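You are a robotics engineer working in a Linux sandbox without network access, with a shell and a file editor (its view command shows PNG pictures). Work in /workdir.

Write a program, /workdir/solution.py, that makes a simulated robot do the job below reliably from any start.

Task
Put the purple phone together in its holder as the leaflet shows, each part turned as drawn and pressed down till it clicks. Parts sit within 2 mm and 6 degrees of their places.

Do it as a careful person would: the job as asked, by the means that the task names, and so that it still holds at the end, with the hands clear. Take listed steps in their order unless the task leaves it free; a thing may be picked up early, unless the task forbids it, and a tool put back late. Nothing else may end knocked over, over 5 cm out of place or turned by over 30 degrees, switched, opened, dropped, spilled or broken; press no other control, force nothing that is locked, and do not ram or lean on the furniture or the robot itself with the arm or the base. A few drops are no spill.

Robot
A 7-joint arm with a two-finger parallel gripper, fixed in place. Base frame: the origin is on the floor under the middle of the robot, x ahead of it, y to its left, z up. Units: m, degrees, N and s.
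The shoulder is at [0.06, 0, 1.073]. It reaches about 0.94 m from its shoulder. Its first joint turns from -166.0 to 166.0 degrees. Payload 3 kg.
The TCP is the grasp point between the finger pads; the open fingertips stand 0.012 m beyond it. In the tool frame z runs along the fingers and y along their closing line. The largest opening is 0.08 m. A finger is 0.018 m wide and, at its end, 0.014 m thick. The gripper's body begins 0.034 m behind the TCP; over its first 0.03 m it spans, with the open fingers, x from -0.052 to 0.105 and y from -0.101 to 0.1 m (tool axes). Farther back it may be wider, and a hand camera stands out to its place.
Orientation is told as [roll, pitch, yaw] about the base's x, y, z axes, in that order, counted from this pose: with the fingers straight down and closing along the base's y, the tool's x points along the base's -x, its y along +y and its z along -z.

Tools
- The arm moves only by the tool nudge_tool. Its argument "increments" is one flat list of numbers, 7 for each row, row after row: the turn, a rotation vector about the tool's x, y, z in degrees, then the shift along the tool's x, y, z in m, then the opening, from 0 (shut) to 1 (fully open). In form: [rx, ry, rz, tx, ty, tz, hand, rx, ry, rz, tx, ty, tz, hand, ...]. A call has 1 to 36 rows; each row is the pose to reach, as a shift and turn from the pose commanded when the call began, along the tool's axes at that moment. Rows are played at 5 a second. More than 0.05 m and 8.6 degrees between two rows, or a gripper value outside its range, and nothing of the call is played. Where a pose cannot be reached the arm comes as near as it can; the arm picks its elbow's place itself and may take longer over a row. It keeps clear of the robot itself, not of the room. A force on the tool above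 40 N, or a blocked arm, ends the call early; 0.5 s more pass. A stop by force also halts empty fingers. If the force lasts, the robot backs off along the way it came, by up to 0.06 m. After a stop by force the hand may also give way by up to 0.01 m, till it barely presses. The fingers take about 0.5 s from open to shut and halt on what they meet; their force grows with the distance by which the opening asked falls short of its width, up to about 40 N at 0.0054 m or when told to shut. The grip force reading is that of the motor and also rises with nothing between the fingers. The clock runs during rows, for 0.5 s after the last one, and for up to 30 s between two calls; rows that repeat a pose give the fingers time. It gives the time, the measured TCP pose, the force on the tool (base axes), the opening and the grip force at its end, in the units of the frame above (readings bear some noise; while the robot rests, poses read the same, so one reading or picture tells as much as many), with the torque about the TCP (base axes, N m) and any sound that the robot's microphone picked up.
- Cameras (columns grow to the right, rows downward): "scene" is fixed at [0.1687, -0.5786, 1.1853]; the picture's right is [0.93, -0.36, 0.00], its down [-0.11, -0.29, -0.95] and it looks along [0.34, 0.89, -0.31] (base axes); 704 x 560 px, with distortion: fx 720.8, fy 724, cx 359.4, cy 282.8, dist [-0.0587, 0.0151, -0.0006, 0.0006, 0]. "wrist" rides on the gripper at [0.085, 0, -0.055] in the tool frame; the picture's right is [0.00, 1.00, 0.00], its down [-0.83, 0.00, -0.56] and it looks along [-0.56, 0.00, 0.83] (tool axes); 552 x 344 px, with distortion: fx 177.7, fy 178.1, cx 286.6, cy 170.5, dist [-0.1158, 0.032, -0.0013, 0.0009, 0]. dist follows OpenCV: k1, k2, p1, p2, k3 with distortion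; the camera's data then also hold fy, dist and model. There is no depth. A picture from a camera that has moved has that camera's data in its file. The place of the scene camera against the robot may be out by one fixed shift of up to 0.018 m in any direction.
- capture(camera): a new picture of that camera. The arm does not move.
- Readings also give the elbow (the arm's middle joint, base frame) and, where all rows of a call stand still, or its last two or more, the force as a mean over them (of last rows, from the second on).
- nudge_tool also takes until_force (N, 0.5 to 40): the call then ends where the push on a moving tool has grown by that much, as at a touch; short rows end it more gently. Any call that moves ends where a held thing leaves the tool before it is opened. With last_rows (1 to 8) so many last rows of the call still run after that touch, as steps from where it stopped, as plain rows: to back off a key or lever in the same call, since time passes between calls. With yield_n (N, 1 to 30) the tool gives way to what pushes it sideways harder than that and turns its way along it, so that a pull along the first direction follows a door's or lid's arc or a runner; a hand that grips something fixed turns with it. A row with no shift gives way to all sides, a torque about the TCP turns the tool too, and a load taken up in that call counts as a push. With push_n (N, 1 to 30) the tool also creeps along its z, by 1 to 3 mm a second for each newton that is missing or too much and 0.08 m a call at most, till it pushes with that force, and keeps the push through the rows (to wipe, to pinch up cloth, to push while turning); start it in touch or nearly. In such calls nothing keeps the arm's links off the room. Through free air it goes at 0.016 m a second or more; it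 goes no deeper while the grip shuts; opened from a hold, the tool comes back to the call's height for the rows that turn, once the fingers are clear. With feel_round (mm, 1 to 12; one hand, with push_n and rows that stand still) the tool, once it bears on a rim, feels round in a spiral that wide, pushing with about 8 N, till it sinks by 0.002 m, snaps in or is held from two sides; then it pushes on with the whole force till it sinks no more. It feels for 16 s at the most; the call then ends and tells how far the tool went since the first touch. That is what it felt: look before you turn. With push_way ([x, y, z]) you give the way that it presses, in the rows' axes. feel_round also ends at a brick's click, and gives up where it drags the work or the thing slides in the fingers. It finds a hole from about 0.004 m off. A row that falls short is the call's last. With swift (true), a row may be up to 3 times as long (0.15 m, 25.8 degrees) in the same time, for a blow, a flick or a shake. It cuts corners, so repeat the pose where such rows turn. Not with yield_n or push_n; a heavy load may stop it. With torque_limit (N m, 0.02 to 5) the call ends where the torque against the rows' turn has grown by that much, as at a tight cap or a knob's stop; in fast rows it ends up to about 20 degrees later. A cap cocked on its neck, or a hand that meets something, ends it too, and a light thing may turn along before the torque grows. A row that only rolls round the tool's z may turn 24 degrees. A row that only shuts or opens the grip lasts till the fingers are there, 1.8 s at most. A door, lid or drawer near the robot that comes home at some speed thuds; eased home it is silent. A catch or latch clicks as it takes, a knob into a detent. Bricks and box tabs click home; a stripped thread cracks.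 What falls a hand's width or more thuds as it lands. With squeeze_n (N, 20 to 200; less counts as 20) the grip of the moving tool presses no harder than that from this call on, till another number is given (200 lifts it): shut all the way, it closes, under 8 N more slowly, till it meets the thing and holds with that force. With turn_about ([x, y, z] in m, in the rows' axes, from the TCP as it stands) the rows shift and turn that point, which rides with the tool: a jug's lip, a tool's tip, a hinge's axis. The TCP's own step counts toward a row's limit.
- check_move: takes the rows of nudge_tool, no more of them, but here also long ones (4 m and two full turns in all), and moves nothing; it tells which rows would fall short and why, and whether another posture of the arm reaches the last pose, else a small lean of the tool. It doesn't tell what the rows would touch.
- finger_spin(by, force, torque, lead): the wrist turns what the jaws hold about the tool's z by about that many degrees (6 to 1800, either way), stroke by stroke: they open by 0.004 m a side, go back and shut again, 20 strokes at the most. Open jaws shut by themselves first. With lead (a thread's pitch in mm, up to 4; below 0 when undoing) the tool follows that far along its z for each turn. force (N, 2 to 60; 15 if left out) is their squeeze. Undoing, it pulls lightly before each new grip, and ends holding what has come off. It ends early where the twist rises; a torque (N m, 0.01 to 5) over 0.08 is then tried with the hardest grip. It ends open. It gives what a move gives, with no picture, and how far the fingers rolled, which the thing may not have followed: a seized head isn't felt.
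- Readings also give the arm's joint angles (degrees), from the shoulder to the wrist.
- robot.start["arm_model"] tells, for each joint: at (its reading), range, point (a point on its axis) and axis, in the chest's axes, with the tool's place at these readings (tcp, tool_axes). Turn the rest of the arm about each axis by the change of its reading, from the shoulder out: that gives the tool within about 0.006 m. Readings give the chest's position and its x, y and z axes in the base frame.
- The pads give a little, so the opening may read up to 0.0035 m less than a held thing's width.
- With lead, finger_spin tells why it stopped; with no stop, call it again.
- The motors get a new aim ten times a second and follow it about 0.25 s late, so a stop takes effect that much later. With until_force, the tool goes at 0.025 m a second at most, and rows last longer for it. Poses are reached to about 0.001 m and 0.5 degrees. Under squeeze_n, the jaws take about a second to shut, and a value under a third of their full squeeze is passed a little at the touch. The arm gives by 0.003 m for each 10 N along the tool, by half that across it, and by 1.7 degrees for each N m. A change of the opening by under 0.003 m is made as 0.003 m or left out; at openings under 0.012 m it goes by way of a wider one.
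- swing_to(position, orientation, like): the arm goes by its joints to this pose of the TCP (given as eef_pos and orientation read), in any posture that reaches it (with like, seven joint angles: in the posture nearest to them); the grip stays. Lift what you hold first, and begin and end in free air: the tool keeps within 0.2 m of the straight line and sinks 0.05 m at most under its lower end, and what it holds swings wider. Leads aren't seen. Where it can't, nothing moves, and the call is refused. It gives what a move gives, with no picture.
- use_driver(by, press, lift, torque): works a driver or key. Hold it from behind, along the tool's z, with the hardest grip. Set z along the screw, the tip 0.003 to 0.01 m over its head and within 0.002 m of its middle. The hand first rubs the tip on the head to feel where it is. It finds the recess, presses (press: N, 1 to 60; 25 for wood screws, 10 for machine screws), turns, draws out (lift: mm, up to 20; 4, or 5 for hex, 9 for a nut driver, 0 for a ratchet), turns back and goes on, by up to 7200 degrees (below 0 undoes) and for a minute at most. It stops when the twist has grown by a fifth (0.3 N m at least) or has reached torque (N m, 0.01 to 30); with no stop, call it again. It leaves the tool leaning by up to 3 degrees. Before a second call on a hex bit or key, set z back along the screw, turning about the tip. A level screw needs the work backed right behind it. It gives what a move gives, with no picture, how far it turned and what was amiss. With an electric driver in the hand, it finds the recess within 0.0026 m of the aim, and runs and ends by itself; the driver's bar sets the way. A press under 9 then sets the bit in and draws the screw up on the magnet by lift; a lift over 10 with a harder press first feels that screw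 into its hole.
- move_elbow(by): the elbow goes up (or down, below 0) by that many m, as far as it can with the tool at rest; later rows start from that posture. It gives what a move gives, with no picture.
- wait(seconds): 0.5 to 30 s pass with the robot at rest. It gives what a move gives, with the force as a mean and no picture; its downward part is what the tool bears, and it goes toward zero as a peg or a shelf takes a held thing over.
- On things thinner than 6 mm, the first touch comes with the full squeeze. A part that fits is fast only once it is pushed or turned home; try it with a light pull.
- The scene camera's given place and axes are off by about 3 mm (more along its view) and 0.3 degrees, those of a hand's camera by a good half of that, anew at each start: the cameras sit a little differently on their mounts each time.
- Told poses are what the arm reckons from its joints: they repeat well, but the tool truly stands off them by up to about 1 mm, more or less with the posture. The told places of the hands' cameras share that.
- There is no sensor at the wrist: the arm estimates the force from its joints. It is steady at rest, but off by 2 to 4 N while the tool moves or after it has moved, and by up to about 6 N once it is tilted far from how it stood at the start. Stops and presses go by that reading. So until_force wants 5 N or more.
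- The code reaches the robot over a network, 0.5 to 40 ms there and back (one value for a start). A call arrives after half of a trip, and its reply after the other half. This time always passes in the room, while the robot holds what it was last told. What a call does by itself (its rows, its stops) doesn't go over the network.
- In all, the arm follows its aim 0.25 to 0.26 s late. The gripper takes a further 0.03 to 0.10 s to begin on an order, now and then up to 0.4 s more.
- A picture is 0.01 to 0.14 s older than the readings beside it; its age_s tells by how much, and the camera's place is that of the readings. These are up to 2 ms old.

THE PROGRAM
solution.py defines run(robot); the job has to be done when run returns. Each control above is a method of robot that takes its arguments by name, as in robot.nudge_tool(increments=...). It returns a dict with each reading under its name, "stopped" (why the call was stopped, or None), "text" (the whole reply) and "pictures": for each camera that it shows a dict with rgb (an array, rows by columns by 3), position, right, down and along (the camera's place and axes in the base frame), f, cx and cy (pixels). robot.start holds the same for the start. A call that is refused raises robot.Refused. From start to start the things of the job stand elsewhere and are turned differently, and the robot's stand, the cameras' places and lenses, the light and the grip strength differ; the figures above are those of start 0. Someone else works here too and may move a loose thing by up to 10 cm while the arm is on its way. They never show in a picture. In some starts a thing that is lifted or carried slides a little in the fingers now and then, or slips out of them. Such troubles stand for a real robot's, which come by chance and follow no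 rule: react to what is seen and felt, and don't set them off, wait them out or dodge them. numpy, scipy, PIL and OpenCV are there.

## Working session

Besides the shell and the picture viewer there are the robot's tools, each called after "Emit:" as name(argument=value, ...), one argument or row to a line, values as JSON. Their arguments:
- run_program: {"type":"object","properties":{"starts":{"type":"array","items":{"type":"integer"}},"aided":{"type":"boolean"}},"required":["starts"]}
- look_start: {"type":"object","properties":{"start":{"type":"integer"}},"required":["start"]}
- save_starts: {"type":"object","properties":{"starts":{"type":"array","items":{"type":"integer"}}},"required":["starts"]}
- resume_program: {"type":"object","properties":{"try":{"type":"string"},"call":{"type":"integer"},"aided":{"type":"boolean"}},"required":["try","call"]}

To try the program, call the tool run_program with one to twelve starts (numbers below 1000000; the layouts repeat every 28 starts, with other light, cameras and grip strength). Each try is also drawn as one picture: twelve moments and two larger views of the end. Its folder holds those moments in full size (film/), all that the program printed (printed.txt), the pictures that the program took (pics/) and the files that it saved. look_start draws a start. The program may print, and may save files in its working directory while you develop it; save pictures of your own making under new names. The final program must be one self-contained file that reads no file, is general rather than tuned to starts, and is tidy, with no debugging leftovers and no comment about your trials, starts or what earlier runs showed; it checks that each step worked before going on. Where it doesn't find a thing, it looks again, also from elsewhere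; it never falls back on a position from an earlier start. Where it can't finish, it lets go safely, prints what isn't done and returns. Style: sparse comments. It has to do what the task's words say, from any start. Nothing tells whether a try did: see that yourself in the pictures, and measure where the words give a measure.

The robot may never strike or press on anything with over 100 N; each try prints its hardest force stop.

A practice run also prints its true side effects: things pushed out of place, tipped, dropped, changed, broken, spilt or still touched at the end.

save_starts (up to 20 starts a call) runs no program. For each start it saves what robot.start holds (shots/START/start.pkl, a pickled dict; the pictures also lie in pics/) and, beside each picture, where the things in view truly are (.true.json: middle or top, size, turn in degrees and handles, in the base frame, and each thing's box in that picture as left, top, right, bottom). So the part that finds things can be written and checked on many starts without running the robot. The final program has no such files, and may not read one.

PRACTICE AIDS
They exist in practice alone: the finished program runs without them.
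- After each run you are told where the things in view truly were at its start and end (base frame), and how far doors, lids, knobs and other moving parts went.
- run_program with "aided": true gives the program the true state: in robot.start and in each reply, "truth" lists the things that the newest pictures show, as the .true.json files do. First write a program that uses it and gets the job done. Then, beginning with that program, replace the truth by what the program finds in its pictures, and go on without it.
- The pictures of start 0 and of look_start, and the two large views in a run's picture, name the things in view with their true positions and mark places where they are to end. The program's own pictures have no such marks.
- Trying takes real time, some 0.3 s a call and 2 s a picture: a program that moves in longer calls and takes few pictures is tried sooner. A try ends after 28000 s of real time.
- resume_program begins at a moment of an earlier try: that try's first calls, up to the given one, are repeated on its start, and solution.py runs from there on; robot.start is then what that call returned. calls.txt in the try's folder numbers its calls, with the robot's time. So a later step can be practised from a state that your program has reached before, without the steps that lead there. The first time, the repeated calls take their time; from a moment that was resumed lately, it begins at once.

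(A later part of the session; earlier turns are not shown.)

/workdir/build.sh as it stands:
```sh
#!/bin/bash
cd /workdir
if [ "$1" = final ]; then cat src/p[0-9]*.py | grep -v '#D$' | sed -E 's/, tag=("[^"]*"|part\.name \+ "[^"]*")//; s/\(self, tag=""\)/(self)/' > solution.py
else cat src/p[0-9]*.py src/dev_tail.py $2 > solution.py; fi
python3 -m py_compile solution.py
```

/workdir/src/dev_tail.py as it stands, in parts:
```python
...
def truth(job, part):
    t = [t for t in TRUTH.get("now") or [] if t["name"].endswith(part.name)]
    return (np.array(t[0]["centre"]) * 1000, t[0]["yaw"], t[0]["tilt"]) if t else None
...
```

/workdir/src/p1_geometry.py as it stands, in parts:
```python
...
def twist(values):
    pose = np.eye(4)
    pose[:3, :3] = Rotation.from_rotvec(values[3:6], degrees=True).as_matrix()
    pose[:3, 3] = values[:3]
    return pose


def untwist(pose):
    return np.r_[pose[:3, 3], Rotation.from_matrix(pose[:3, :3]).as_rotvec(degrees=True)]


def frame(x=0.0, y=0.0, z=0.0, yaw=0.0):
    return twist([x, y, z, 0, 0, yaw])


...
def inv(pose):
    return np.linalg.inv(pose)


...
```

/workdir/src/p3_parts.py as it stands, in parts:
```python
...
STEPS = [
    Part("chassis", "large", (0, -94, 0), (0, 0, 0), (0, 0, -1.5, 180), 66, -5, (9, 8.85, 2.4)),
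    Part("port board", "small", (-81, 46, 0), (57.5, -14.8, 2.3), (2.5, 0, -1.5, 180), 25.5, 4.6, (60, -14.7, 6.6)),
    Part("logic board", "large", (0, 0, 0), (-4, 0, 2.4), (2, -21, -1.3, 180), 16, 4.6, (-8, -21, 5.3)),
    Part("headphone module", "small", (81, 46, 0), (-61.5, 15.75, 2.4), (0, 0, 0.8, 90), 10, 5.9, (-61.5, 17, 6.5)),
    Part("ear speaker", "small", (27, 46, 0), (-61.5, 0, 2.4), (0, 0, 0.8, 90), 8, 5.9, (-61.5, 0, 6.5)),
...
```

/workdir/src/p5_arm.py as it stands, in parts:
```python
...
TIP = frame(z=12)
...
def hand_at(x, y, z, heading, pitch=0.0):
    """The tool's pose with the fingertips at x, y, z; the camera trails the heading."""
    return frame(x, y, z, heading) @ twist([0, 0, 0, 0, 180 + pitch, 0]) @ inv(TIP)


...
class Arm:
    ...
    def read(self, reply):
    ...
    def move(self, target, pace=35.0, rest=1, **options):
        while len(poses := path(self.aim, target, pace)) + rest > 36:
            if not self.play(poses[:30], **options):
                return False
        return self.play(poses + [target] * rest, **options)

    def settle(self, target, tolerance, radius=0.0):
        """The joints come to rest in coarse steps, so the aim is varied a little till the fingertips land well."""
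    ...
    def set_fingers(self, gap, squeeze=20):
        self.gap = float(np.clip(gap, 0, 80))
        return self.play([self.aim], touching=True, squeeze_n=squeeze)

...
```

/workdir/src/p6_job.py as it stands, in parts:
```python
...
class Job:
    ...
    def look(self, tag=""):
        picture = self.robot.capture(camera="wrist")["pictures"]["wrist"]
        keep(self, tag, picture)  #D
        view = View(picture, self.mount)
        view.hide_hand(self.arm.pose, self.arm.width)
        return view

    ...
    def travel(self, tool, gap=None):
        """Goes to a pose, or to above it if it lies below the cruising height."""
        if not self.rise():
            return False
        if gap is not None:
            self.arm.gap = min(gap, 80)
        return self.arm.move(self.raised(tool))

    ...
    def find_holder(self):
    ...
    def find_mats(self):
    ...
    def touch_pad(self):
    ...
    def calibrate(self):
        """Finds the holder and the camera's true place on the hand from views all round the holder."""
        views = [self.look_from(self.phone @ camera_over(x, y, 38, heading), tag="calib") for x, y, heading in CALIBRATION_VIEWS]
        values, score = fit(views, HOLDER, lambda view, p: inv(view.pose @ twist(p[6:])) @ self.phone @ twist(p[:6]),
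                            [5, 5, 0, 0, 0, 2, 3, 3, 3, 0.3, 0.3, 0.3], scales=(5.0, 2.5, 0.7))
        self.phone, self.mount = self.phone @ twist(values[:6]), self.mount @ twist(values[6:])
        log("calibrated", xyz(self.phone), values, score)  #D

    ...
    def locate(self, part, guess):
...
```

```bash
cd /workdir && grep -h "^TRIAL" runs/023_start*/printed.txt | awk '{for(i=1;i<=NF;i++) if($i=="|"){print $(i+2), $0; break}}' | sort -n | cut -d' ' -f3- ; python3 -c "import mujoco" 2>&1 | tail -1
```

```text
port_board f 3.9 ez  0.11 dy -0.35 roll -0.0 | w -0.8 F 33.9 tilt 4 | w -0.7 F 20.2 tilt 4
long_shield f 2.4 ez  0.02 dy  0.00 roll -0.1 | w -0.7 F 0.1 tilt 83 | w -3.7 F 27.9 tilt 162
long_shield f 5.2 ez  0.13 dy -0.64 roll -0.1 | w -0.6 F 0.3 tilt 28 | w -2.0 F 21.3 tilt 30
long_shield f 3.9 ez  0.02 dy -0.64 roll -0.1 | w -0.5 F 0.5 tilt 23 | w -1.6 F 19.2 tilt 25
port_board f 3.9 ez  0.12 dy -0.72 roll  0.0 | w -0.5 F 0.1 tilt 18 | w -1.7 F 18.2 tilt 19
port_board f 2.4 ez  0.02 dy  0.20 roll  0.0 | w -0.4 F 0.9 tilt 61 | w -4.7 F 17.3 tilt 78
square_shield f 0.9 ez  0.01 dy  0.99 roll -0.2 | w -0.3 F 0.3 tilt 15 | w -1.4 F 17.5 tilt 15
square_shield f 3.9 ez  0.11 dy -0.20 roll -0.4 | w -0.3 F 0.5 tilt 16 | w -1.5 F 17.9 tilt 17
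square_shield f 5.2 ez -0.19 dy  0.45 roll -0.2 | w -0.3 F 0.6 tilt 16 | w -1.4 F 18.2 tilt 16
long_shield f 0.9 ez  0.13 dy -0.02 roll  0.2 | w -0.2 F 2.0 tilt 4 | w -0.9 F 18.6 tilt 4
long_shield f 3.9 ez  0.03 dy  0.84 roll  0.2 | w -0.2 F 1.5 tilt 10 | w -1.1 F 18.5 tilt 10
long_shield f 3.9 ez  0.03 dy -0.11 roll -0.2 | w -0.2 F 1.2 tilt 0 | w -0.9 F 17.8 tilt 0
long_shield f 3.9 ez -0.17 dy  0.37 roll  0.1 | w -0.2 F 1.3 tilt 16 | w -1.2 F 18.3 tilt 16
long_shield f 3.9 ez -0.57 dy  0.60 roll -0.1 | w -0.2 F 2.1 tilt 16 | w -1.1 F 18.7 tilt 16
link_board f 5.2 ez -0.30 dy -0.20 roll -0.0 | w -0.1 F 0.1 tilt 74 | w -4.6 F 20.5 tilt 118
long_shield f 0.9 ez -0.08 dy  0.02 roll -0.0 | w -0.1 F 1.1 tilt 4 | w -1.0 F 18.7 tilt 4
long_shield f 2.4 ez -0.18 dy -0.99 roll  0.1 | w -0.1 F 0.0 tilt 18 | w -1.4 F 17.3 tilt 18
long_shield f 3.9 ez  0.12 dy  0.74 roll  0.1 | w -0.1 F 1.9 tilt 12 | w -1.0 F 18.3 tilt 12
long_shield f 3.9 ez  0.32 dy  0.11 roll -0.1 | w -0.1 F 0.6 tilt 1 | w -0.7 F 18.8 tilt 1
port_board f 0.9 ez -0.28 dy  0.39 roll  0.1 | w -0.1 F 0.3 tilt 8 | w -1.1 F 18.3 tilt 8
port_board f 2.4 ez  0.01 dy  0.07 roll -0.0 | w -0.1 F 2.2 tilt 4 | w -0.8 F 18.6 tilt 4
port_board f 2.4 ez  0.12 dy -0.91 roll -0.0 | w -0.1 F 1.9 tilt 9 | w -1.1 F 18.3 tilt 9
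port_board f 2.4 ez  0.21 dy -0.07 roll -0.0 | w -0.1 F 2.5 tilt 0 | w -0.8 F 18.3 tilt 0
port_board f 2.4 ez  0.31 dy -0.07 roll  0.0 | w -0.1 F 1.9 tilt 0 | w -0.8 F 19.4 tilt 0
port_board f 2.4 ez -0.09 dy  0.46 roll  0.1 | w -0.1 F 1.4 tilt 6 | w -1.0 F 17.6 tilt 6
port_board f 2.4 ez -0.18 dy  0.14 roll -0.1 | w -0.1 F 0.8 tilt 5 | w -0.9 F 18.3 tilt 5
port_board f 2.4 ez -0.18 dy -0.06 roll  0.0 | w -0.1 F 1.8 tilt 2 | w -0.8 F 18.3 tilt 2
port_board f 2.4 ez -0.19 dy -0.28 roll -0.0 | w -0.1 F 2.3 tilt 59 | w -0.7 F 17.2 tilt 59
port_board f 2.4 ez -0.38 dy  0.00 roll  0.0 | w -0.1 F 2.0 tilt 2 | w -0.7 F 18.8 tilt 2
port_board f 2.4 ez -0.39 dy -0.01 roll -0.1 | w -0.1 F 2.3 tilt 3 | w -0.8 F 18.4 tilt 3
port_board f 3.9 ez  0.01 dy  0.14 roll -0.0 | w -0.1 F 1.7 tilt 2 | w -0.7 F 18.7 tilt 2
port_board f 3.9 ez  0.02 dy -0.84 roll  0.1 | w -0.1 F 2.2 tilt 7 | w -1.1 F 18.3 tilt 7
port_board f 3.9 ez  0.72 dy -0.53 roll  0.0 | w -0.1 F 1.4 tilt 8 | w -1.1 F 18.5 tilt 8
port_board f 3.9 ez -0.08 dy -0.09 roll  0.1 | w -0.1 F 0.1 tilt 15 | w -1.2 F 17.4 tilt 15
port_board f 3.9 ez -0.19 dy  0.14 roll -0.0 | w -0.1 F 1.8 tilt 1 | w -0.7 F 17.1 tilt 1
port_board f 3.9 ez -0.19 dy -0.35 roll -0.1 | w -0.1 F 2.3 tilt 2 | w -0.5 F 16.9 tilt 2
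port_board f 3.9 ez -0.29 dy  0.14 roll  0.0 | w -0.1 F 2.9 tilt 1 | w -0.7 F 17.4 tilt 1
port_board f 5.2 ez  0.12 dy  0.15 roll  0.2 | w -0.1 F 1.2 tilt 6 | w -1.1 F 18.2 tilt 6
port_board f 5.2 ez  0.22 dy  0.10 roll  0.1 | w -0.1 F 0.3 tilt 12 | w -1.2 F 18.2 tilt 12
port_board f 5.2 ez  0.41 dy  0.16 roll  0.2 | w -0.1 F 1.1 tilt 6 | w -1.0 F 17.3 tilt 6
square_shield f 2.4 ez  0.11 dy -0.13 roll -0.3 | w -0.1 F 2.0 tilt 2 | w -0.8 F 18.0 tilt 2
square_shield f 2.4 ez -0.29 dy  0.07 roll  0.0 | w -0.1 F 1.5 tilt 0 | w -0.8 F 18.1 tilt 0
square_shield f 2.4 ez -0.69 dy  0.14 roll -0.4 | w -0.1 F 2.2 tilt 6 | w -1.0 F 18.1 tilt 6
square_shield f 3.9 ez -0.29 dy  0.28 roll  0.2 | w -0.1 F 2.4 tilt 2 | w -0.6 F 18.8 tilt 2
square_shield f 3.9 ez -0.39 dy  0.52 roll  0.0 | w -0.1 F 2.2 tilt 0 | w -0.6 F 17.0 tilt 0
square_shield f 5.2 ez  0.31 dy -0.03 roll  0.3 | w -0.1 F 0.6 tilt 8 | w -1.0 F 18.1 tilt 8
square_shield f 5.2 ez  0.41 dy  0.71 roll  0.0 | w -0.1 F 0.0 tilt 23 | w -1.4 F 18.6 tilt 14
link_board f 0.9 ez  0.07 dy  0.11 roll  0.4 | w  0.0 F 0.8 tilt 12 | w -1.2 F 18.7 tilt 12
link_board f 0.9 ez -0.23 dy -0.12 roll -0.0 | w  0.0 F 0.8 tilt 7 | w -1.1 F 18.8 tilt 7
link_board f 2.4 ez  0.27 dy -0.13 roll -0.0 | w  0.0 F 0.1 tilt 13 | w -1.1 F 18.0 tilt 13
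link_board f 2.4 ez -0.03 dy -0.36 roll -0.0 | w  0.0 F 0.1 tilt 16 | w -1.2 F 17.8 tilt 16
link_board f 2.4 ez -0.13 dy -0.11 roll -0.1 | w  0.0 F 1.1 tilt 10 | w -1.0 F 17.7 tilt 10
link_board f 2.4 ez -0.13 dy -0.20 roll  0.1 | w  0.0 F 1.9 tilt 3 | w -1.0 F 18.7 tilt 3
link_board f 3.9 ez  0.07 dy -0.01 roll -0.0 | w  0.0 F 1.7 tilt 0 | w -1.0 F 18.3 tilt 0
link_board f 3.9 ez  0.17 dy  0.61 roll -0.0 | w  0.0 F 0.1 tilt 21 | w -1.2 F 18.2 tilt 13
link_board f 3.9 ez  0.17 dy -0.09 roll -0.0 | w  0.0 F 0.1 tilt 7 | w -1.0 F 18.5 tilt 7
link_board f 3.9 ez -0.13 dy  0.76 roll  0.1 | w  0.0 F 2.3 tilt 6 | w -0.6 F 16.9 tilt 6
link_board f 3.9 ez -0.13 dy -0.02 roll -0.1 | w  0.0 F 0.1 tilt 8 | w -1.0 F 18.5 tilt 8
link_board f 3.9 ez -0.13 dy -0.42 roll -0.1 | w  0.0 F 0.6 tilt 13 | w -1.2 F 18.9 tilt 13
link_board f 5.2 ez  0.07 dy -0.11 roll  0.0 | w  0.0 F 0.6 tilt 1 | w -0.6 F 16.8 tilt 1
link_board f 5.2 ez  0.17 dy  0.07 roll -0.4 | w  0.0 F 0.7 tilt 8 | w -1.0 F 18.2 tilt 8
link_board f 5.2 ez  0.27 dy -0.01 roll -0.1 | w  0.0 F 0.6 tilt 2 | w -0.6 F 18.4 tilt 2
link_board f 5.2 ez -0.33 dy  0.30 roll  0.1 | w  0.0 F 0.4 tilt 0 | w -0.8 F 18.2 tilt 0
long_shield f 0.9 ez  0.03 dy -0.42 roll -0.1 | w  0.0 F 0.0 tilt 0 | w -0.9 F 17.6 tilt 0
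long_shield f 0.9 ez  0.33 dy  0.05 roll -0.5 | w  0.0 F 0.0 tilt 0 | w -0.9 F 18.4 tilt 0
long_shield f 0.9 ez  0.33 dy  0.51 roll -0.0 | w  0.0 F 0.1 tilt 0 | w -0.9 F 18.0 tilt 0
long_shield f 2.4 ez  0.03 dy -1.09 roll  0.2 | w  0.0 F 0.3 tilt 3 | w -0.6 F 17.1 tilt 3
long_shield f 2.4 ez  0.23 dy  0.27 roll -0.4 | w  0.0 F 0.0 tilt 0 | w -0.9 F 17.8 tilt 0
long_shield f 2.4 ez  0.43 dy  0.03 roll -0.1 | w  0.0 F 0.1 tilt 3 | w -0.9 F 18.1 tilt 3
long_shield f 2.4 ez  0.53 dy -0.04 roll  0.3 | w  0.0 F 0.0 tilt 2 | w -0.9 F 17.6 tilt 2
long_shield f 2.4 ez  0.53 dy -0.30 roll -0.2 | w  0.0 F 0.0 tilt 0 | w -0.9 F 18.1 tilt 0
long_shield f 3.9 ez  0.03 dy  0.12 roll -0.1 | w  0.0 F 0.1 tilt 0 | w -0.9 F 17.7 tilt 0
long_shield f 3.9 ez  0.13 dy -0.17 roll -0.0 | w  0.0 F 0.3 tilt 3 | w -0.8 F 18.1 tilt 4
long_shield f 5.2 ez  0.13 dy  0.21 roll  0.3 | w  0.0 F 0.0 tilt 0 | w -0.6 F 17.7 tilt 0
long_shield f 5.2 ez  0.13 dy  0.49 roll  0.2 | w  0.0 F 0.1 tilt 13 | w -1.1 F 18.6 tilt 13
long_shield f 5.2 ez  0.13 dy -0.61 roll  0.1 | w  0.0 F 0.0 tilt 0 | w -0.6 F 17.7 tilt 0
long_shield f 5.2 ez  0.33 dy  0.03 roll  0.2 | w  0.0 F 0.0 tilt 0 | w -0.6 F 17.7 tilt 0
long_shield f 5.2 ez  0.33 dy -0.24 roll -0.4 | w  0.0 F 0.1 tilt 0 | w -0.6 F 17.1 tilt 0
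port_board f 2.4 ez -0.18 dy  0.47 roll  0.0 | w  0.0 F 0.1 tilt 5 | w -0.8 F 17.7 tilt 5
port_board f 2.4 ez -0.28 dy  0.48 roll -0.1 | w  0.0 F 0.2 tilt 0 | w -0.8 F 18.9 tilt 0
link_board f 0.9 ez  0.07 dy  0.53 roll -0.0 | w  0.1 F 0.1 tilt 9 | w -1.1 F 18.3 tilt 9
link_board f 0.9 ez  0.37 dy -0.01 roll -0.2 | w  0.1 F 0.1 tilt 0 | w -1.0 F 19.4 tilt 0
link_board f 2.4 ez  0.07 dy  0.09 roll -0.0 | w  0.1 F 0.0 tilt 0 | w -1.0 F 19.5 tilt 0
link_board f 2.4 ez -0.23 dy  0.10 roll -0.0 | w  0.1 F 0.3 tilt 5 | w -1.0 F 18.1 tilt 5
link_board f 2.4 ez -0.33 dy -0.09 roll -0.1 | w  0.1 F 0.2 tilt 6 | w -1.1 F 17.8 tilt 6
link_board f 5.2 ez  0.17 dy  0.03 roll -0.1 | w  0.1 F 0.7 tilt 8 | w -1.0 F 18.7 tilt 8
link_board f 5.2 ez -0.23 dy -0.38 roll -0.0 | w  0.1 F 0.1 tilt 11 | w -1.1 F 18.2 tilt 11
long_shield f 0.9 ez -0.28 dy -0.00 roll -0.1 | w  0.1 F 0.1 tilt 0 | w -1.0 F 17.9 tilt 0
long_shield f 2.4 ez -0.17 dy -0.20 roll -0.0 | w  0.1 F 0.0 tilt 0 | w -0.9 F 17.7 tilt 0
long_shield f 3.9 ez  0.23 dy  0.40 roll -0.0 | w  0.1 F 0.2 tilt 8 | w -0.9 F 16.9 tilt 8
long_shield f 5.2 ez  0.72 dy  0.73 roll -0.1 | w  0.1 F 0.0 tilt 0 | w -0.7 F 17.2 tilt 0
long_shield f 5.2 ez -0.08 dy  0.07 roll -0.1 | w  0.1 F 0.0 tilt 0 | w -0.7 F 17.3 tilt 0
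port_board f 0.9 ez  0.51 dy -0.43 roll -0.0 | w  0.1 F 0.0 tilt 0 | w -0.8 F 18.4 tilt 0
port_board f 0.9 ez -0.48 dy  0.11 roll -0.1 | w  0.1 F 0.1 tilt 0 | w -0.7 F 17.6 tilt 0
port_board f 3.9 ez  0.11 dy -0.99 roll  0.2 | w  0.1 F 0.1 tilt 0 | w -0.7 F 18.7 tilt 0
port_board f 3.9 ez  0.32 dy  0.19 roll -0.0 | w  0.1 F 0.4 tilt 1 | w -0.5 F 18.1 tilt 2
port_board f 5.2 ez -0.19 dy -0.06 roll -0.0 | w  0.1 F 0.6 tilt 1 | w 0.1 F 19.1 tilt 3
square_shield f 0.9 ez  0.11 dy  0.15 roll -0.1 | w  0.1 F 0.1 tilt 3 | w -0.8 F 17.7 tilt 3
square_shield f 0.9 ez  0.41 dy -0.85 roll  0.0 | w  0.1 F 0.1 tilt 7 | w -1.2 F 18.5 tilt 7
square_shield f 0.9 ez -0.09 dy  0.07 roll  0.0 | w  0.1 F 0.0 tilt 0 | w -0.8 F 17.7 tilt 0
square_shield f 2.4 ez  0.01 dy -0.21 roll -0.1 | w  0.1 F 0.5 tilt 5 | w -1.0 F 17.3 tilt 5
square_shield f 2.4 ez -0.59 dy -0.99 roll -0.2 | w  0.1 F 0.4 tilt 12 | w -1.4 F 18.1 tilt 12
square_shield f 3.9 ez  0.01 dy -0.07 roll -0.2 | w  0.1 F 1.5 tilt 6 | w -1.2 F 18.3 tilt 6
square_shield f 3.9 ez  0.01 dy -0.92 roll  0.3 | w  0.1 F 0.7 tilt 3 | w -0.8 F 18.3 tilt 3
square_shield f 3.9 ez -0.19 dy -0.56 roll -0.1 | w  0.1 F 0.1 tilt 8 | w -1.2 F 17.1 tilt 8
square_shield f 5.2 ez  0.01 dy  0.00 roll -0.1 | w  0.1 F 0.0 tilt 4 | w -0.8 F 18.0 tilt 4
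square_shield f 5.2 ez  0.21 dy -0.17 roll -0.2 | w  0.1 F 0.1 tilt 0 | w -0.6 F 18.6 tilt 0
square_shield f 5.2 ez -0.09 dy -0.03 roll  0.2 | w  0.1 F 0.0 tilt 0 | w -0.6 F 18.3 tilt 0
square_shield f 5.2 ez -0.15 dy -0.63 roll -0.2 | w  0.1 F 0.0 tilt 104 | w -3.7 F 17.7 tilt 91
link_board f 3.9 ez -0.53 dy -0.20 roll  0.1 | w  0.2 F 0.1 tilt 0 | w -1.2 F 19.3 tilt 10
long_shield f 2.4 ez  0.03 dy -0.21 roll -0.0 | w  0.2 F 0.2 tilt 0 | w -0.9 F 18.1 tilt 0
long_shield f 2.4 ez -0.38 dy -0.07 roll -0.1 | w  0.2 F 0.1 tilt 0 | w -1.0 F 17.9 tilt 0
long_shield f 5.2 ez  0.02 dy -0.07 roll  0.1 | w  0.2 F 0.0 tilt 0 | w -1.2 F 20.6 tilt 7
port_board f 0.9 ez  0.01 dy -0.11 roll -0.5 | w  0.2 F 0.1 tilt 0 | w -0.8 F 18.4 tilt 3
port_board f 0.9 ez  0.12 dy  0.09 roll  0.0 | w  0.2 F 0.1 tilt 0 | w -0.8 F 18.8 tilt 2
port_board f 0.9 ez  0.42 dy  0.17 roll -0.1 | w  0.2 F 0.1 tilt 0 | w -0.8 F 18.6 tilt 3
port_board f 0.9 ez -0.19 dy  0.31 roll  0.2 | w  0.2 F 0.1 tilt 0 | w -0.8 F 17.8 tilt 0
port_board f 0.9 ez -0.29 dy  0.00 roll  0.0 | w  0.2 F 0.1 tilt 0 | w -0.8 F 18.6 tilt 4
port_board f 2.4 ez -0.09 dy  0.40 roll -0.0 | w  0.2 F 0.0 tilt 0 | w -0.8 F 17.6 tilt 3
port_board f 3.9 ez  0.21 dy -0.14 roll -0.5 | w  0.2 F 0.0 tilt 0 | w -0.7 F 18.3 tilt 0
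port_board f 3.9 ez -0.08 dy -0.37 roll  0.0 | w  0.2 F 0.1 tilt 0 | w -0.5 F 19.0 tilt 2
port_board f 3.9 ez -0.28 dy -0.10 roll  0.0 | w  0.2 F 0.2 tilt 0 | w -0.7 F 19.4 tilt 2
port_board f 5.2 ez  0.01 dy  0.11 roll  0.0 | w  0.2 F 0.0 tilt 0 | w -0.7 F 18.1 tilt 4
port_board f 5.2 ez  0.12 dy  0.07 roll  0.0 | w  0.2 F 0.0 tilt 0 | w -0.7 F 19.3 tilt 2
port_board f 5.2 ez  0.12 dy  0.38 roll  0.0 | w  0.2 F 0.0 tilt 0 | w -0.7 F 18.2 tilt 4
port_board f 5.2 ez  0.21 dy  0.28 roll -0.0 | w  0.2 F 0.1 tilt 0 | w -0.7 F 18.5 tilt 4
port_board f 5.2 ez  0.52 dy  0.41 roll  0.0 | w  0.2 F 0.2 tilt 0 | w -0.5 F 18.1 tilt 0
port_board f 5.2 ez -0.09 dy  0.49 roll -0.1 | w  0.2 F 0.0 tilt 0 | w -0.7 F 18.4 tilt 0
port_board f 5.2 ez -0.19 dy -0.07 roll -0.0 | w  0.2 F 0.2 tilt 0 | w -0.5 F 18.6 tilt 0
port_board f 5.2 ez -0.28 dy  0.05 roll  0.1 | w  0.2 F 0.0 tilt 0 | w -0.5 F 18.2 tilt 0
square_shield f 2.4 ez  0.31 dy -1.29 roll -0.4 | w  0.3 F 0.1 tilt 0 | w -0.8 F 18.9 tilt 1
square_shield f 2.4 ez -0.09 dy  0.49 roll  0.0 | w  0.3 F 0.1 tilt 0 | w -0.8 F 18.5 tilt 0
square_shield f 3.9 ez -0.39 dy  0.66 roll  0.1 | w  0.3 F 0.0 tilt 0 | w -0.6 F 17.9 tilt 0
```

```bash
cd /workdir
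cat > x9.py <<'E'
def exp(self):
    self.find_holder(); self.touch_pad()
    self.calibrate(); self.find_mats()
    P={p.name:p for p in STEPS}; arm=self.arm
    def tilt(part,tag):
        self.look(tag); t=truth(self,part); return t
    for name,kw in (("zoom camera",dict(by=6,force=3)),("zoom camera",dict(by=-6,force=3,lead=-1)),("wide camera",dict(by=6,force=3,lead=-1)),("speaker block",dict(by=-6,force=2,lead=-4)),("square shield",dict(by=-12,force=5,lead=-0.1)),("link board",dict(by=-200,force=3,lead=-1))):
        part=P[name]; w=part.width; pose=self.locate(part,self.mats["small"]@frame(*part.rest[:2],0,part.rest[2]))
        g=pose@hand_at(*part.grip)
        self.travel(g,w+4); arm.settle(g,0.4); c=arm.reply["clock"]
        try: r=self.robot.finger_spin(**kw)
        except self.robot.Refused as e: print("REFUSED",e); continue
        print("SPIN",name,kw,"dt",r["clock"]-c); print(r["text"]); arm.read(r); arm.aim=arm.pose
        print("  moved",untwist(inv(g)@arm.pose),"width",arm.width-w,tilt(part,"spin"))
        arm.set_fingers(w+5,200); print("  after",tilt(part,"open"))
Job.run=exp
E
./build.sh dev x9.py
```

```text
(no output)
```

Emit:
run_program(
  starts=[3],
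  aided=true,
)

```text
start 3: the program ran to its end; ended at 137 s after 96 calls; force stops 0; side effects: none; picture: runs/026_start3/film.png
truly, at the start (base frame, m): phone chassis middle [0.499, 0.538, 0.755], turned -88.0 degrees; logic board middle [0.593, 0.541, 0.753], turned -88.0 degrees; port board middle [0.621, 0.145, 0.753], turned -97.0 degrees; selfie camera middle [0.615, 0.092, 0.753], turned -97.0 degrees; ear speaker middle [0.609, 0.038, 0.753], turned -97.0 degrees; headphone module middle [0.603, -0.016, 0.753], turned -97.0 degrees; speaker block middle [0.572, 0.151, 0.754], turned -97.0 degrees; coin motor middle [0.565, 0.097, 0.753], turned -97.0 degrees; wide camera middle [0.559, 0.044, 0.753], turned -97.0 degrees; zoom camera middle [0.553, -0.01, 0.753], turned -97.0 degrees; square shield middle [0.52, 0.157, 0.752], turned -97.0 degrees; long shield middle [0.514, 0.103, 0.752], turned -97.0 degrees; micro sim middle [0.508, 0.05, 0.751], turned -97.0 degrees; memory card middle [0.502, -0.004, 0.751], turned -97.0 degrees; link board middle [0.468, 0.163, 0.752], turned -97.0 degrees; pouch battery middle [0.68, 0.112, 0.753], turned -97.0 degrees
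truly, at the end (base frame, m): phone chassis middle [0.499, 0.538, 0.755], turned -88.0 degrees; logic board middle [0.593, 0.541, 0.753], turned -88.0 degrees; port board middle [0.621, 0.146, 0.753], turned -97.0 degrees; selfie camera middle [0.614, 0.092, 0.753], turned -97.0 degrees; ear speaker middle [0.608, 0.039, 0.753], turned -97.0 degrees; headphone module middle [0.602, -0.015, 0.753], turned -97.0 degrees; speaker block middle [0.571, 0.152, 0.754], turned -91.0 degrees; coin motor middle [0.565, 0.098, 0.753], turned -97.0 degrees; wide camera middle [0.558, 0.045, 0.753], turned -103.0 degrees; zoom camera middle [0.554, -0.009, 0.753], turned -96.0 degrees; square shield middle [0.52, 0.156, 0.76], turned -85.0 degrees; long shield middle [0.513, 0.104, 0.752], turned -97.0 degrees; micro sim middle [0.507, 0.051, 0.751], turned -97.0 degrees; memory card middle [0.501, -0.003, 0.751], turned -97.0 degrees; link board middle [0.453, 0.16, 0.744], turned 93.0 degrees; pouch battery middle [0.679, 0.112, 0.753], turned -97.0 degrees
6
eef_pos: [0.5722, 0.149, 0.7655]
orientation: [0.1, -0.1, 89.2]
force: [0.9, -0.2, 0.3]
mean force: [0.96, -0.07, 0.23]
ft_torque: [0.05, 0.07, -0.06]
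gripper_width: 0.0251
grip_force: 0.0
joint angles: [-3.5, 32.5, 17.0, 127.6, -23.4, 22.8, -56.5]
elbow: [0.2971, 0.01, 1.2972]
chest position: [-0.0001, -0.0001, 1.0731]
chest axes: [[1.0, 0.0, 0.0], [0.0, 1.0, 0.0], [0.0, 0.0, 1.0]]
fingers rolled: -6.0
strokes: 1
  moved [ 0.2  -0.18 -0.12 -0.1  -0.09 -5.75] width 9.100000000000001 (array([572., 151., 754.]), -91.0, 0)
  after (array([572., 151., 754.]), -91.0, 0)
  59   search [ 0.5  0.5  0.  -0. ] 0.75
  60   refine [ 0.74  0.38  0.15 -0.03] 0.65 [520.95 156.32 751.62 -96.59] (array([520., 157., 752.]), -97.0, 0)
  61    settle 3 [ 0.08 -0.36 -0.48  0.1  -0.3  -0.09] [ 1.39  0.44 -0.09]
SPIN square shield {'by': -12, 'force': 5, 'lead': -0.1} dt 5.400000000000006
clock: 118.5
eef_pos: [0.521, 0.1562, 0.7634]
orientation: [0.0, 0.1, 95.3]
force: [0.3, -0.5, 1.4]
mean force: [0.5, -0.24, 1.44]
ft_torque: [0.17, 0.13, 0.04]
gripper_width: 0.0082
grip_force: 0.1
joint angles: [-2.6, 28.5, 17.0, 136.4, -27.2, 18.1, -56.7]
elbow: [0.2812, 0.014, 1.313]
chest position: [-0.0001, -0.0001, 1.0731]
chest axes: [[1.0, 0.0, 0.0], [0.0, 1.0, 0.0], [0.0, 0.0, 1.0]]
fingers rolled: -12.0
strokes: 1
  moved [  0.11  -0.06  -0.68   0.01   0.1  -11.89] width -10.799999999999999 (array([521., 155., 760.]), -85.0, 90)
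  after (array([521., 155., 760.]), -85.0, 90)
  68   search [ 0.5 -0.   0.  -0. ] 0.92
  69   refine [ 0.31  0.23 -0.1   0.04] 0.93 [469.19 162.7  751.37 -96.52] (array([468., 163., 752.]), -97.0, 0)
  70    settle 1 [ 0.28 -0.28  0.04 -0.   -0.2  -0.02] [ 1.08 -0.29  0.54]
SPIN link board {'by': -200, 'force': 3, 'lead': -1} dt 8.900000000000006
clock: 136.4
eef_pos: [0.4652, 0.1633, 0.7677]
orientation: [-0.2, 0.1, -166.5]
force: [0.6, -1.0, -1.0]
ft_torque: [0.21, 0.05, -0.2]
gripper_width: 0.014
grip_force: 19.1
joint angles: [-23.3, 29.2, 35.7, 142.9, -53.3, 20.5, -133.2]
elbow: [0.2739, -0.0402, 1.3161]
chest position: [-0.0001, -0.0001, 1.0731]
chest axes: [[1.0, 0.0, 0.0], [0.0, 1.0, 0.0], [0.0, 0.0, 1.0]]
fingers rolled: -200.0
strokes: 2
stopped: it has come off its thread and is still held
  74    >> it has come off its thread and is still held None [] [-23.3, 29.2, 35.7, 142.9, -53.3, 20.5, -133.2]
  moved [  1.03   0.14  -5.06  -0.09   0.3  159.98] width -1.0 (array([463., 163., 760.]), 104.0, 3)
  after (array([453., 160., 744.]), 93.0, 180)
```

```bash
cd /workdir && grep -h "SPIN\|moved\|after\|gripper_width\|grip_force\|stopped" runs/026_start3/printed.txt
```

```text
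SPIN zoom camera {'by': 6, 'force': 3} dt 4.5
gripper_width: 0.0161
grip_force: 0.0
  moved [ 0.16  0.14 -0.23  0.09  0.11  6.21] width 6.100000000000001 (array([554., -10., 753.]), -102.0, 0)
  after (array([554., -10., 753.]), -102.0, 0)
SPIN zoom camera {'by': -6, 'force': 3, 'lead': -1} dt 4.5
gripper_width: 0.016
grip_force: 0.0
  moved [-0.5   0.   -0.22 -0.02 -0.4  -5.77] width 6.0 (array([554., -10., 753.]), -96.0, 0)
  after (array([554., -10., 753.]), -96.0, 0)
SPIN wide camera {'by': 6, 'force': 3, 'lead': -1} dt 4.6000000000000085
gripper_width: 0.0191
grip_force: 0.0
  moved [ 0.55  0.48  0.18  0.1  -0.09  5.78] width 7.099999999999998 (array([559.,  44., 753.]), -102.0, 0)
  after (array([559.,  44., 753.]), -102.0, 0)
SPIN speaker block {'by': -6, 'force': 2, 'lead': -4} dt 4.599999999999994
gripper_width: 0.0251
grip_force: 0.0
  moved [ 0.2  -0.18 -0.12 -0.1  -0.09 -5.75] width 9.100000000000001 (array([572., 151., 754.]), -91.0, 0)
  after (array([572., 151., 754.]), -91.0, 0)
SPIN square shield {'by': -12, 'force': 5, 'lead': -0.1} dt 5.400000000000006
gripper_width: 0.0082
grip_force: 0.1
  moved [  0.11  -0.06  -0.68   0.01   0.1  -11.89] width -10.799999999999999 (array([521., 155., 760.]), -85.0, 90)
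  after (array([521., 155., 760.]), -85.0, 90)
SPIN link board {'by': -200, 'force': 3, 'lead': -1} dt 8.900000000000006
gripper_width: 0.014
grip_force: 19.1
stopped: it has come off its thread and is still held
  moved [  1.03   0.14  -5.06  -0.09   0.3  159.98] width -1.0 (array([463., 163., 760.]), 104.0, 3)
  after (array([453., 160., 744.]), 93.0, 180)
```

```bash
cd /workdir && cat > x10.py <<'E'
def exp(self):
    self.find_holder(); self.touch_pad()
    self.calibrate(); self.find_mats()
    P={p.name:p for p in STEPS}; arm=self.arm; rng=np.random.default_rng(int(abs(self.phone[0,3])*100))
    for name in ("zoom camera","wide camera","selfie camera","ear speaker"):
        part=P[name]; self.locate(part,self.mats["small"]@frame(*part.rest[:2],0,part.rest[2]))
    def now(part):
        t=arm.reply.get("truth"); t=t["things"] if isinstance(t,dict) and "things" in t else t
        t=[t for t in t or [] if t["name"].endswith(part.name)]; return t[0]["tilt"] if t else None
    def tilt(part,tag):
        self.look(tag); t=truth(self,part); return t and t[2]
    live=None; modes=["s20","s200","p200","pitch","yaw","pitch200"]; n0=rng.integers(6)
    for name in ("link board","square shield","long shield","micro sim","memory card","port board"):
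        part=P[name]; w=part.width; pose=self.locate(part,self.mats["small"]@frame(*part.rest[:2],0,part.rest[2])); prev=0; yaw=0
        for k in range(30):
            mode=modes[n0%6]; n0+=1
            if mode=="yaw": yaw=-3 if yaw>0 else 3 if yaw<0 else 5
            g=pose@frame(yaw=yaw)@hand_at(*part.grip)
            if mode.startswith("pitch"): g=g@TIP@frame(0,0,-1.5)@twist([0,0,0,0,15,0])@inv(TIP)
            if k==0: self.travel(g,w+5)
            T=g@frame(0,rng.normal(0,.25))
            arm.move(T,pace=10,rest=2); e=untwist(inv(g@TIP)@arm.pose@TIP)
            if mode in("s20","pitch","yaw"): arm.set_fingers(0,20)
            elif mode=="p200": arm.set_fingers(w-3,200)
            else: arm.set_fingers(0,200)
            t0=now(part)
            if live is None or not live:
                t1=tilt(part,"s2")
                if live is None and t1 and t1>2: live=t0==t1; print("LIVE",live,t0,t1)
            else: t1=t0
            print("TRIAL",name.replace(" ","_"),mode,"ez %5.2f dy %5.2f roll %4.1f"%(-e[2],e[1]-prev,e[3]),"| w %.1f F"%(arm.width-w),arm.reply["grip_force"],"tilt",t1,flush=True); prev=e[1]
            arm.set_fingers(round(w)+5,200)
            if t1 is None or t1>40: break
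Job.run=exp
E
./build.sh dev x10.py
cat > tr.py <<'E'
import sys,glob,collections,numpy as np
D=collections.defaultdict(list)
for r in sys.argv[1:]:
  for f in glob.glob(f'runs/{r}_*/printed.txt'):
    for l in open(f):
        if l.startswith('TRIAL') and l.split()[-1]!='None': t=l.split(); D[t[2]].append((t[1],int(t[-1])))
        if l.startswith('LIVE'): print(l.strip())
for m,v in D.items():
    a=np.array([x[1] for x in v]); print(m.ljust(9),'n',len(a),'mean(<40) %.1f'%a[a<40].mean(),'>8: %d >15: %d'%((a>8).sum(),(a>15).sum()),'flips',[x for x in v if x[1]>=40])
    for p in sorted({x[0] for x in v}): print('      ',p.ljust(14),sorted(x[1] for x in v if x[0]==p))
E
```

```text
(no output)
```

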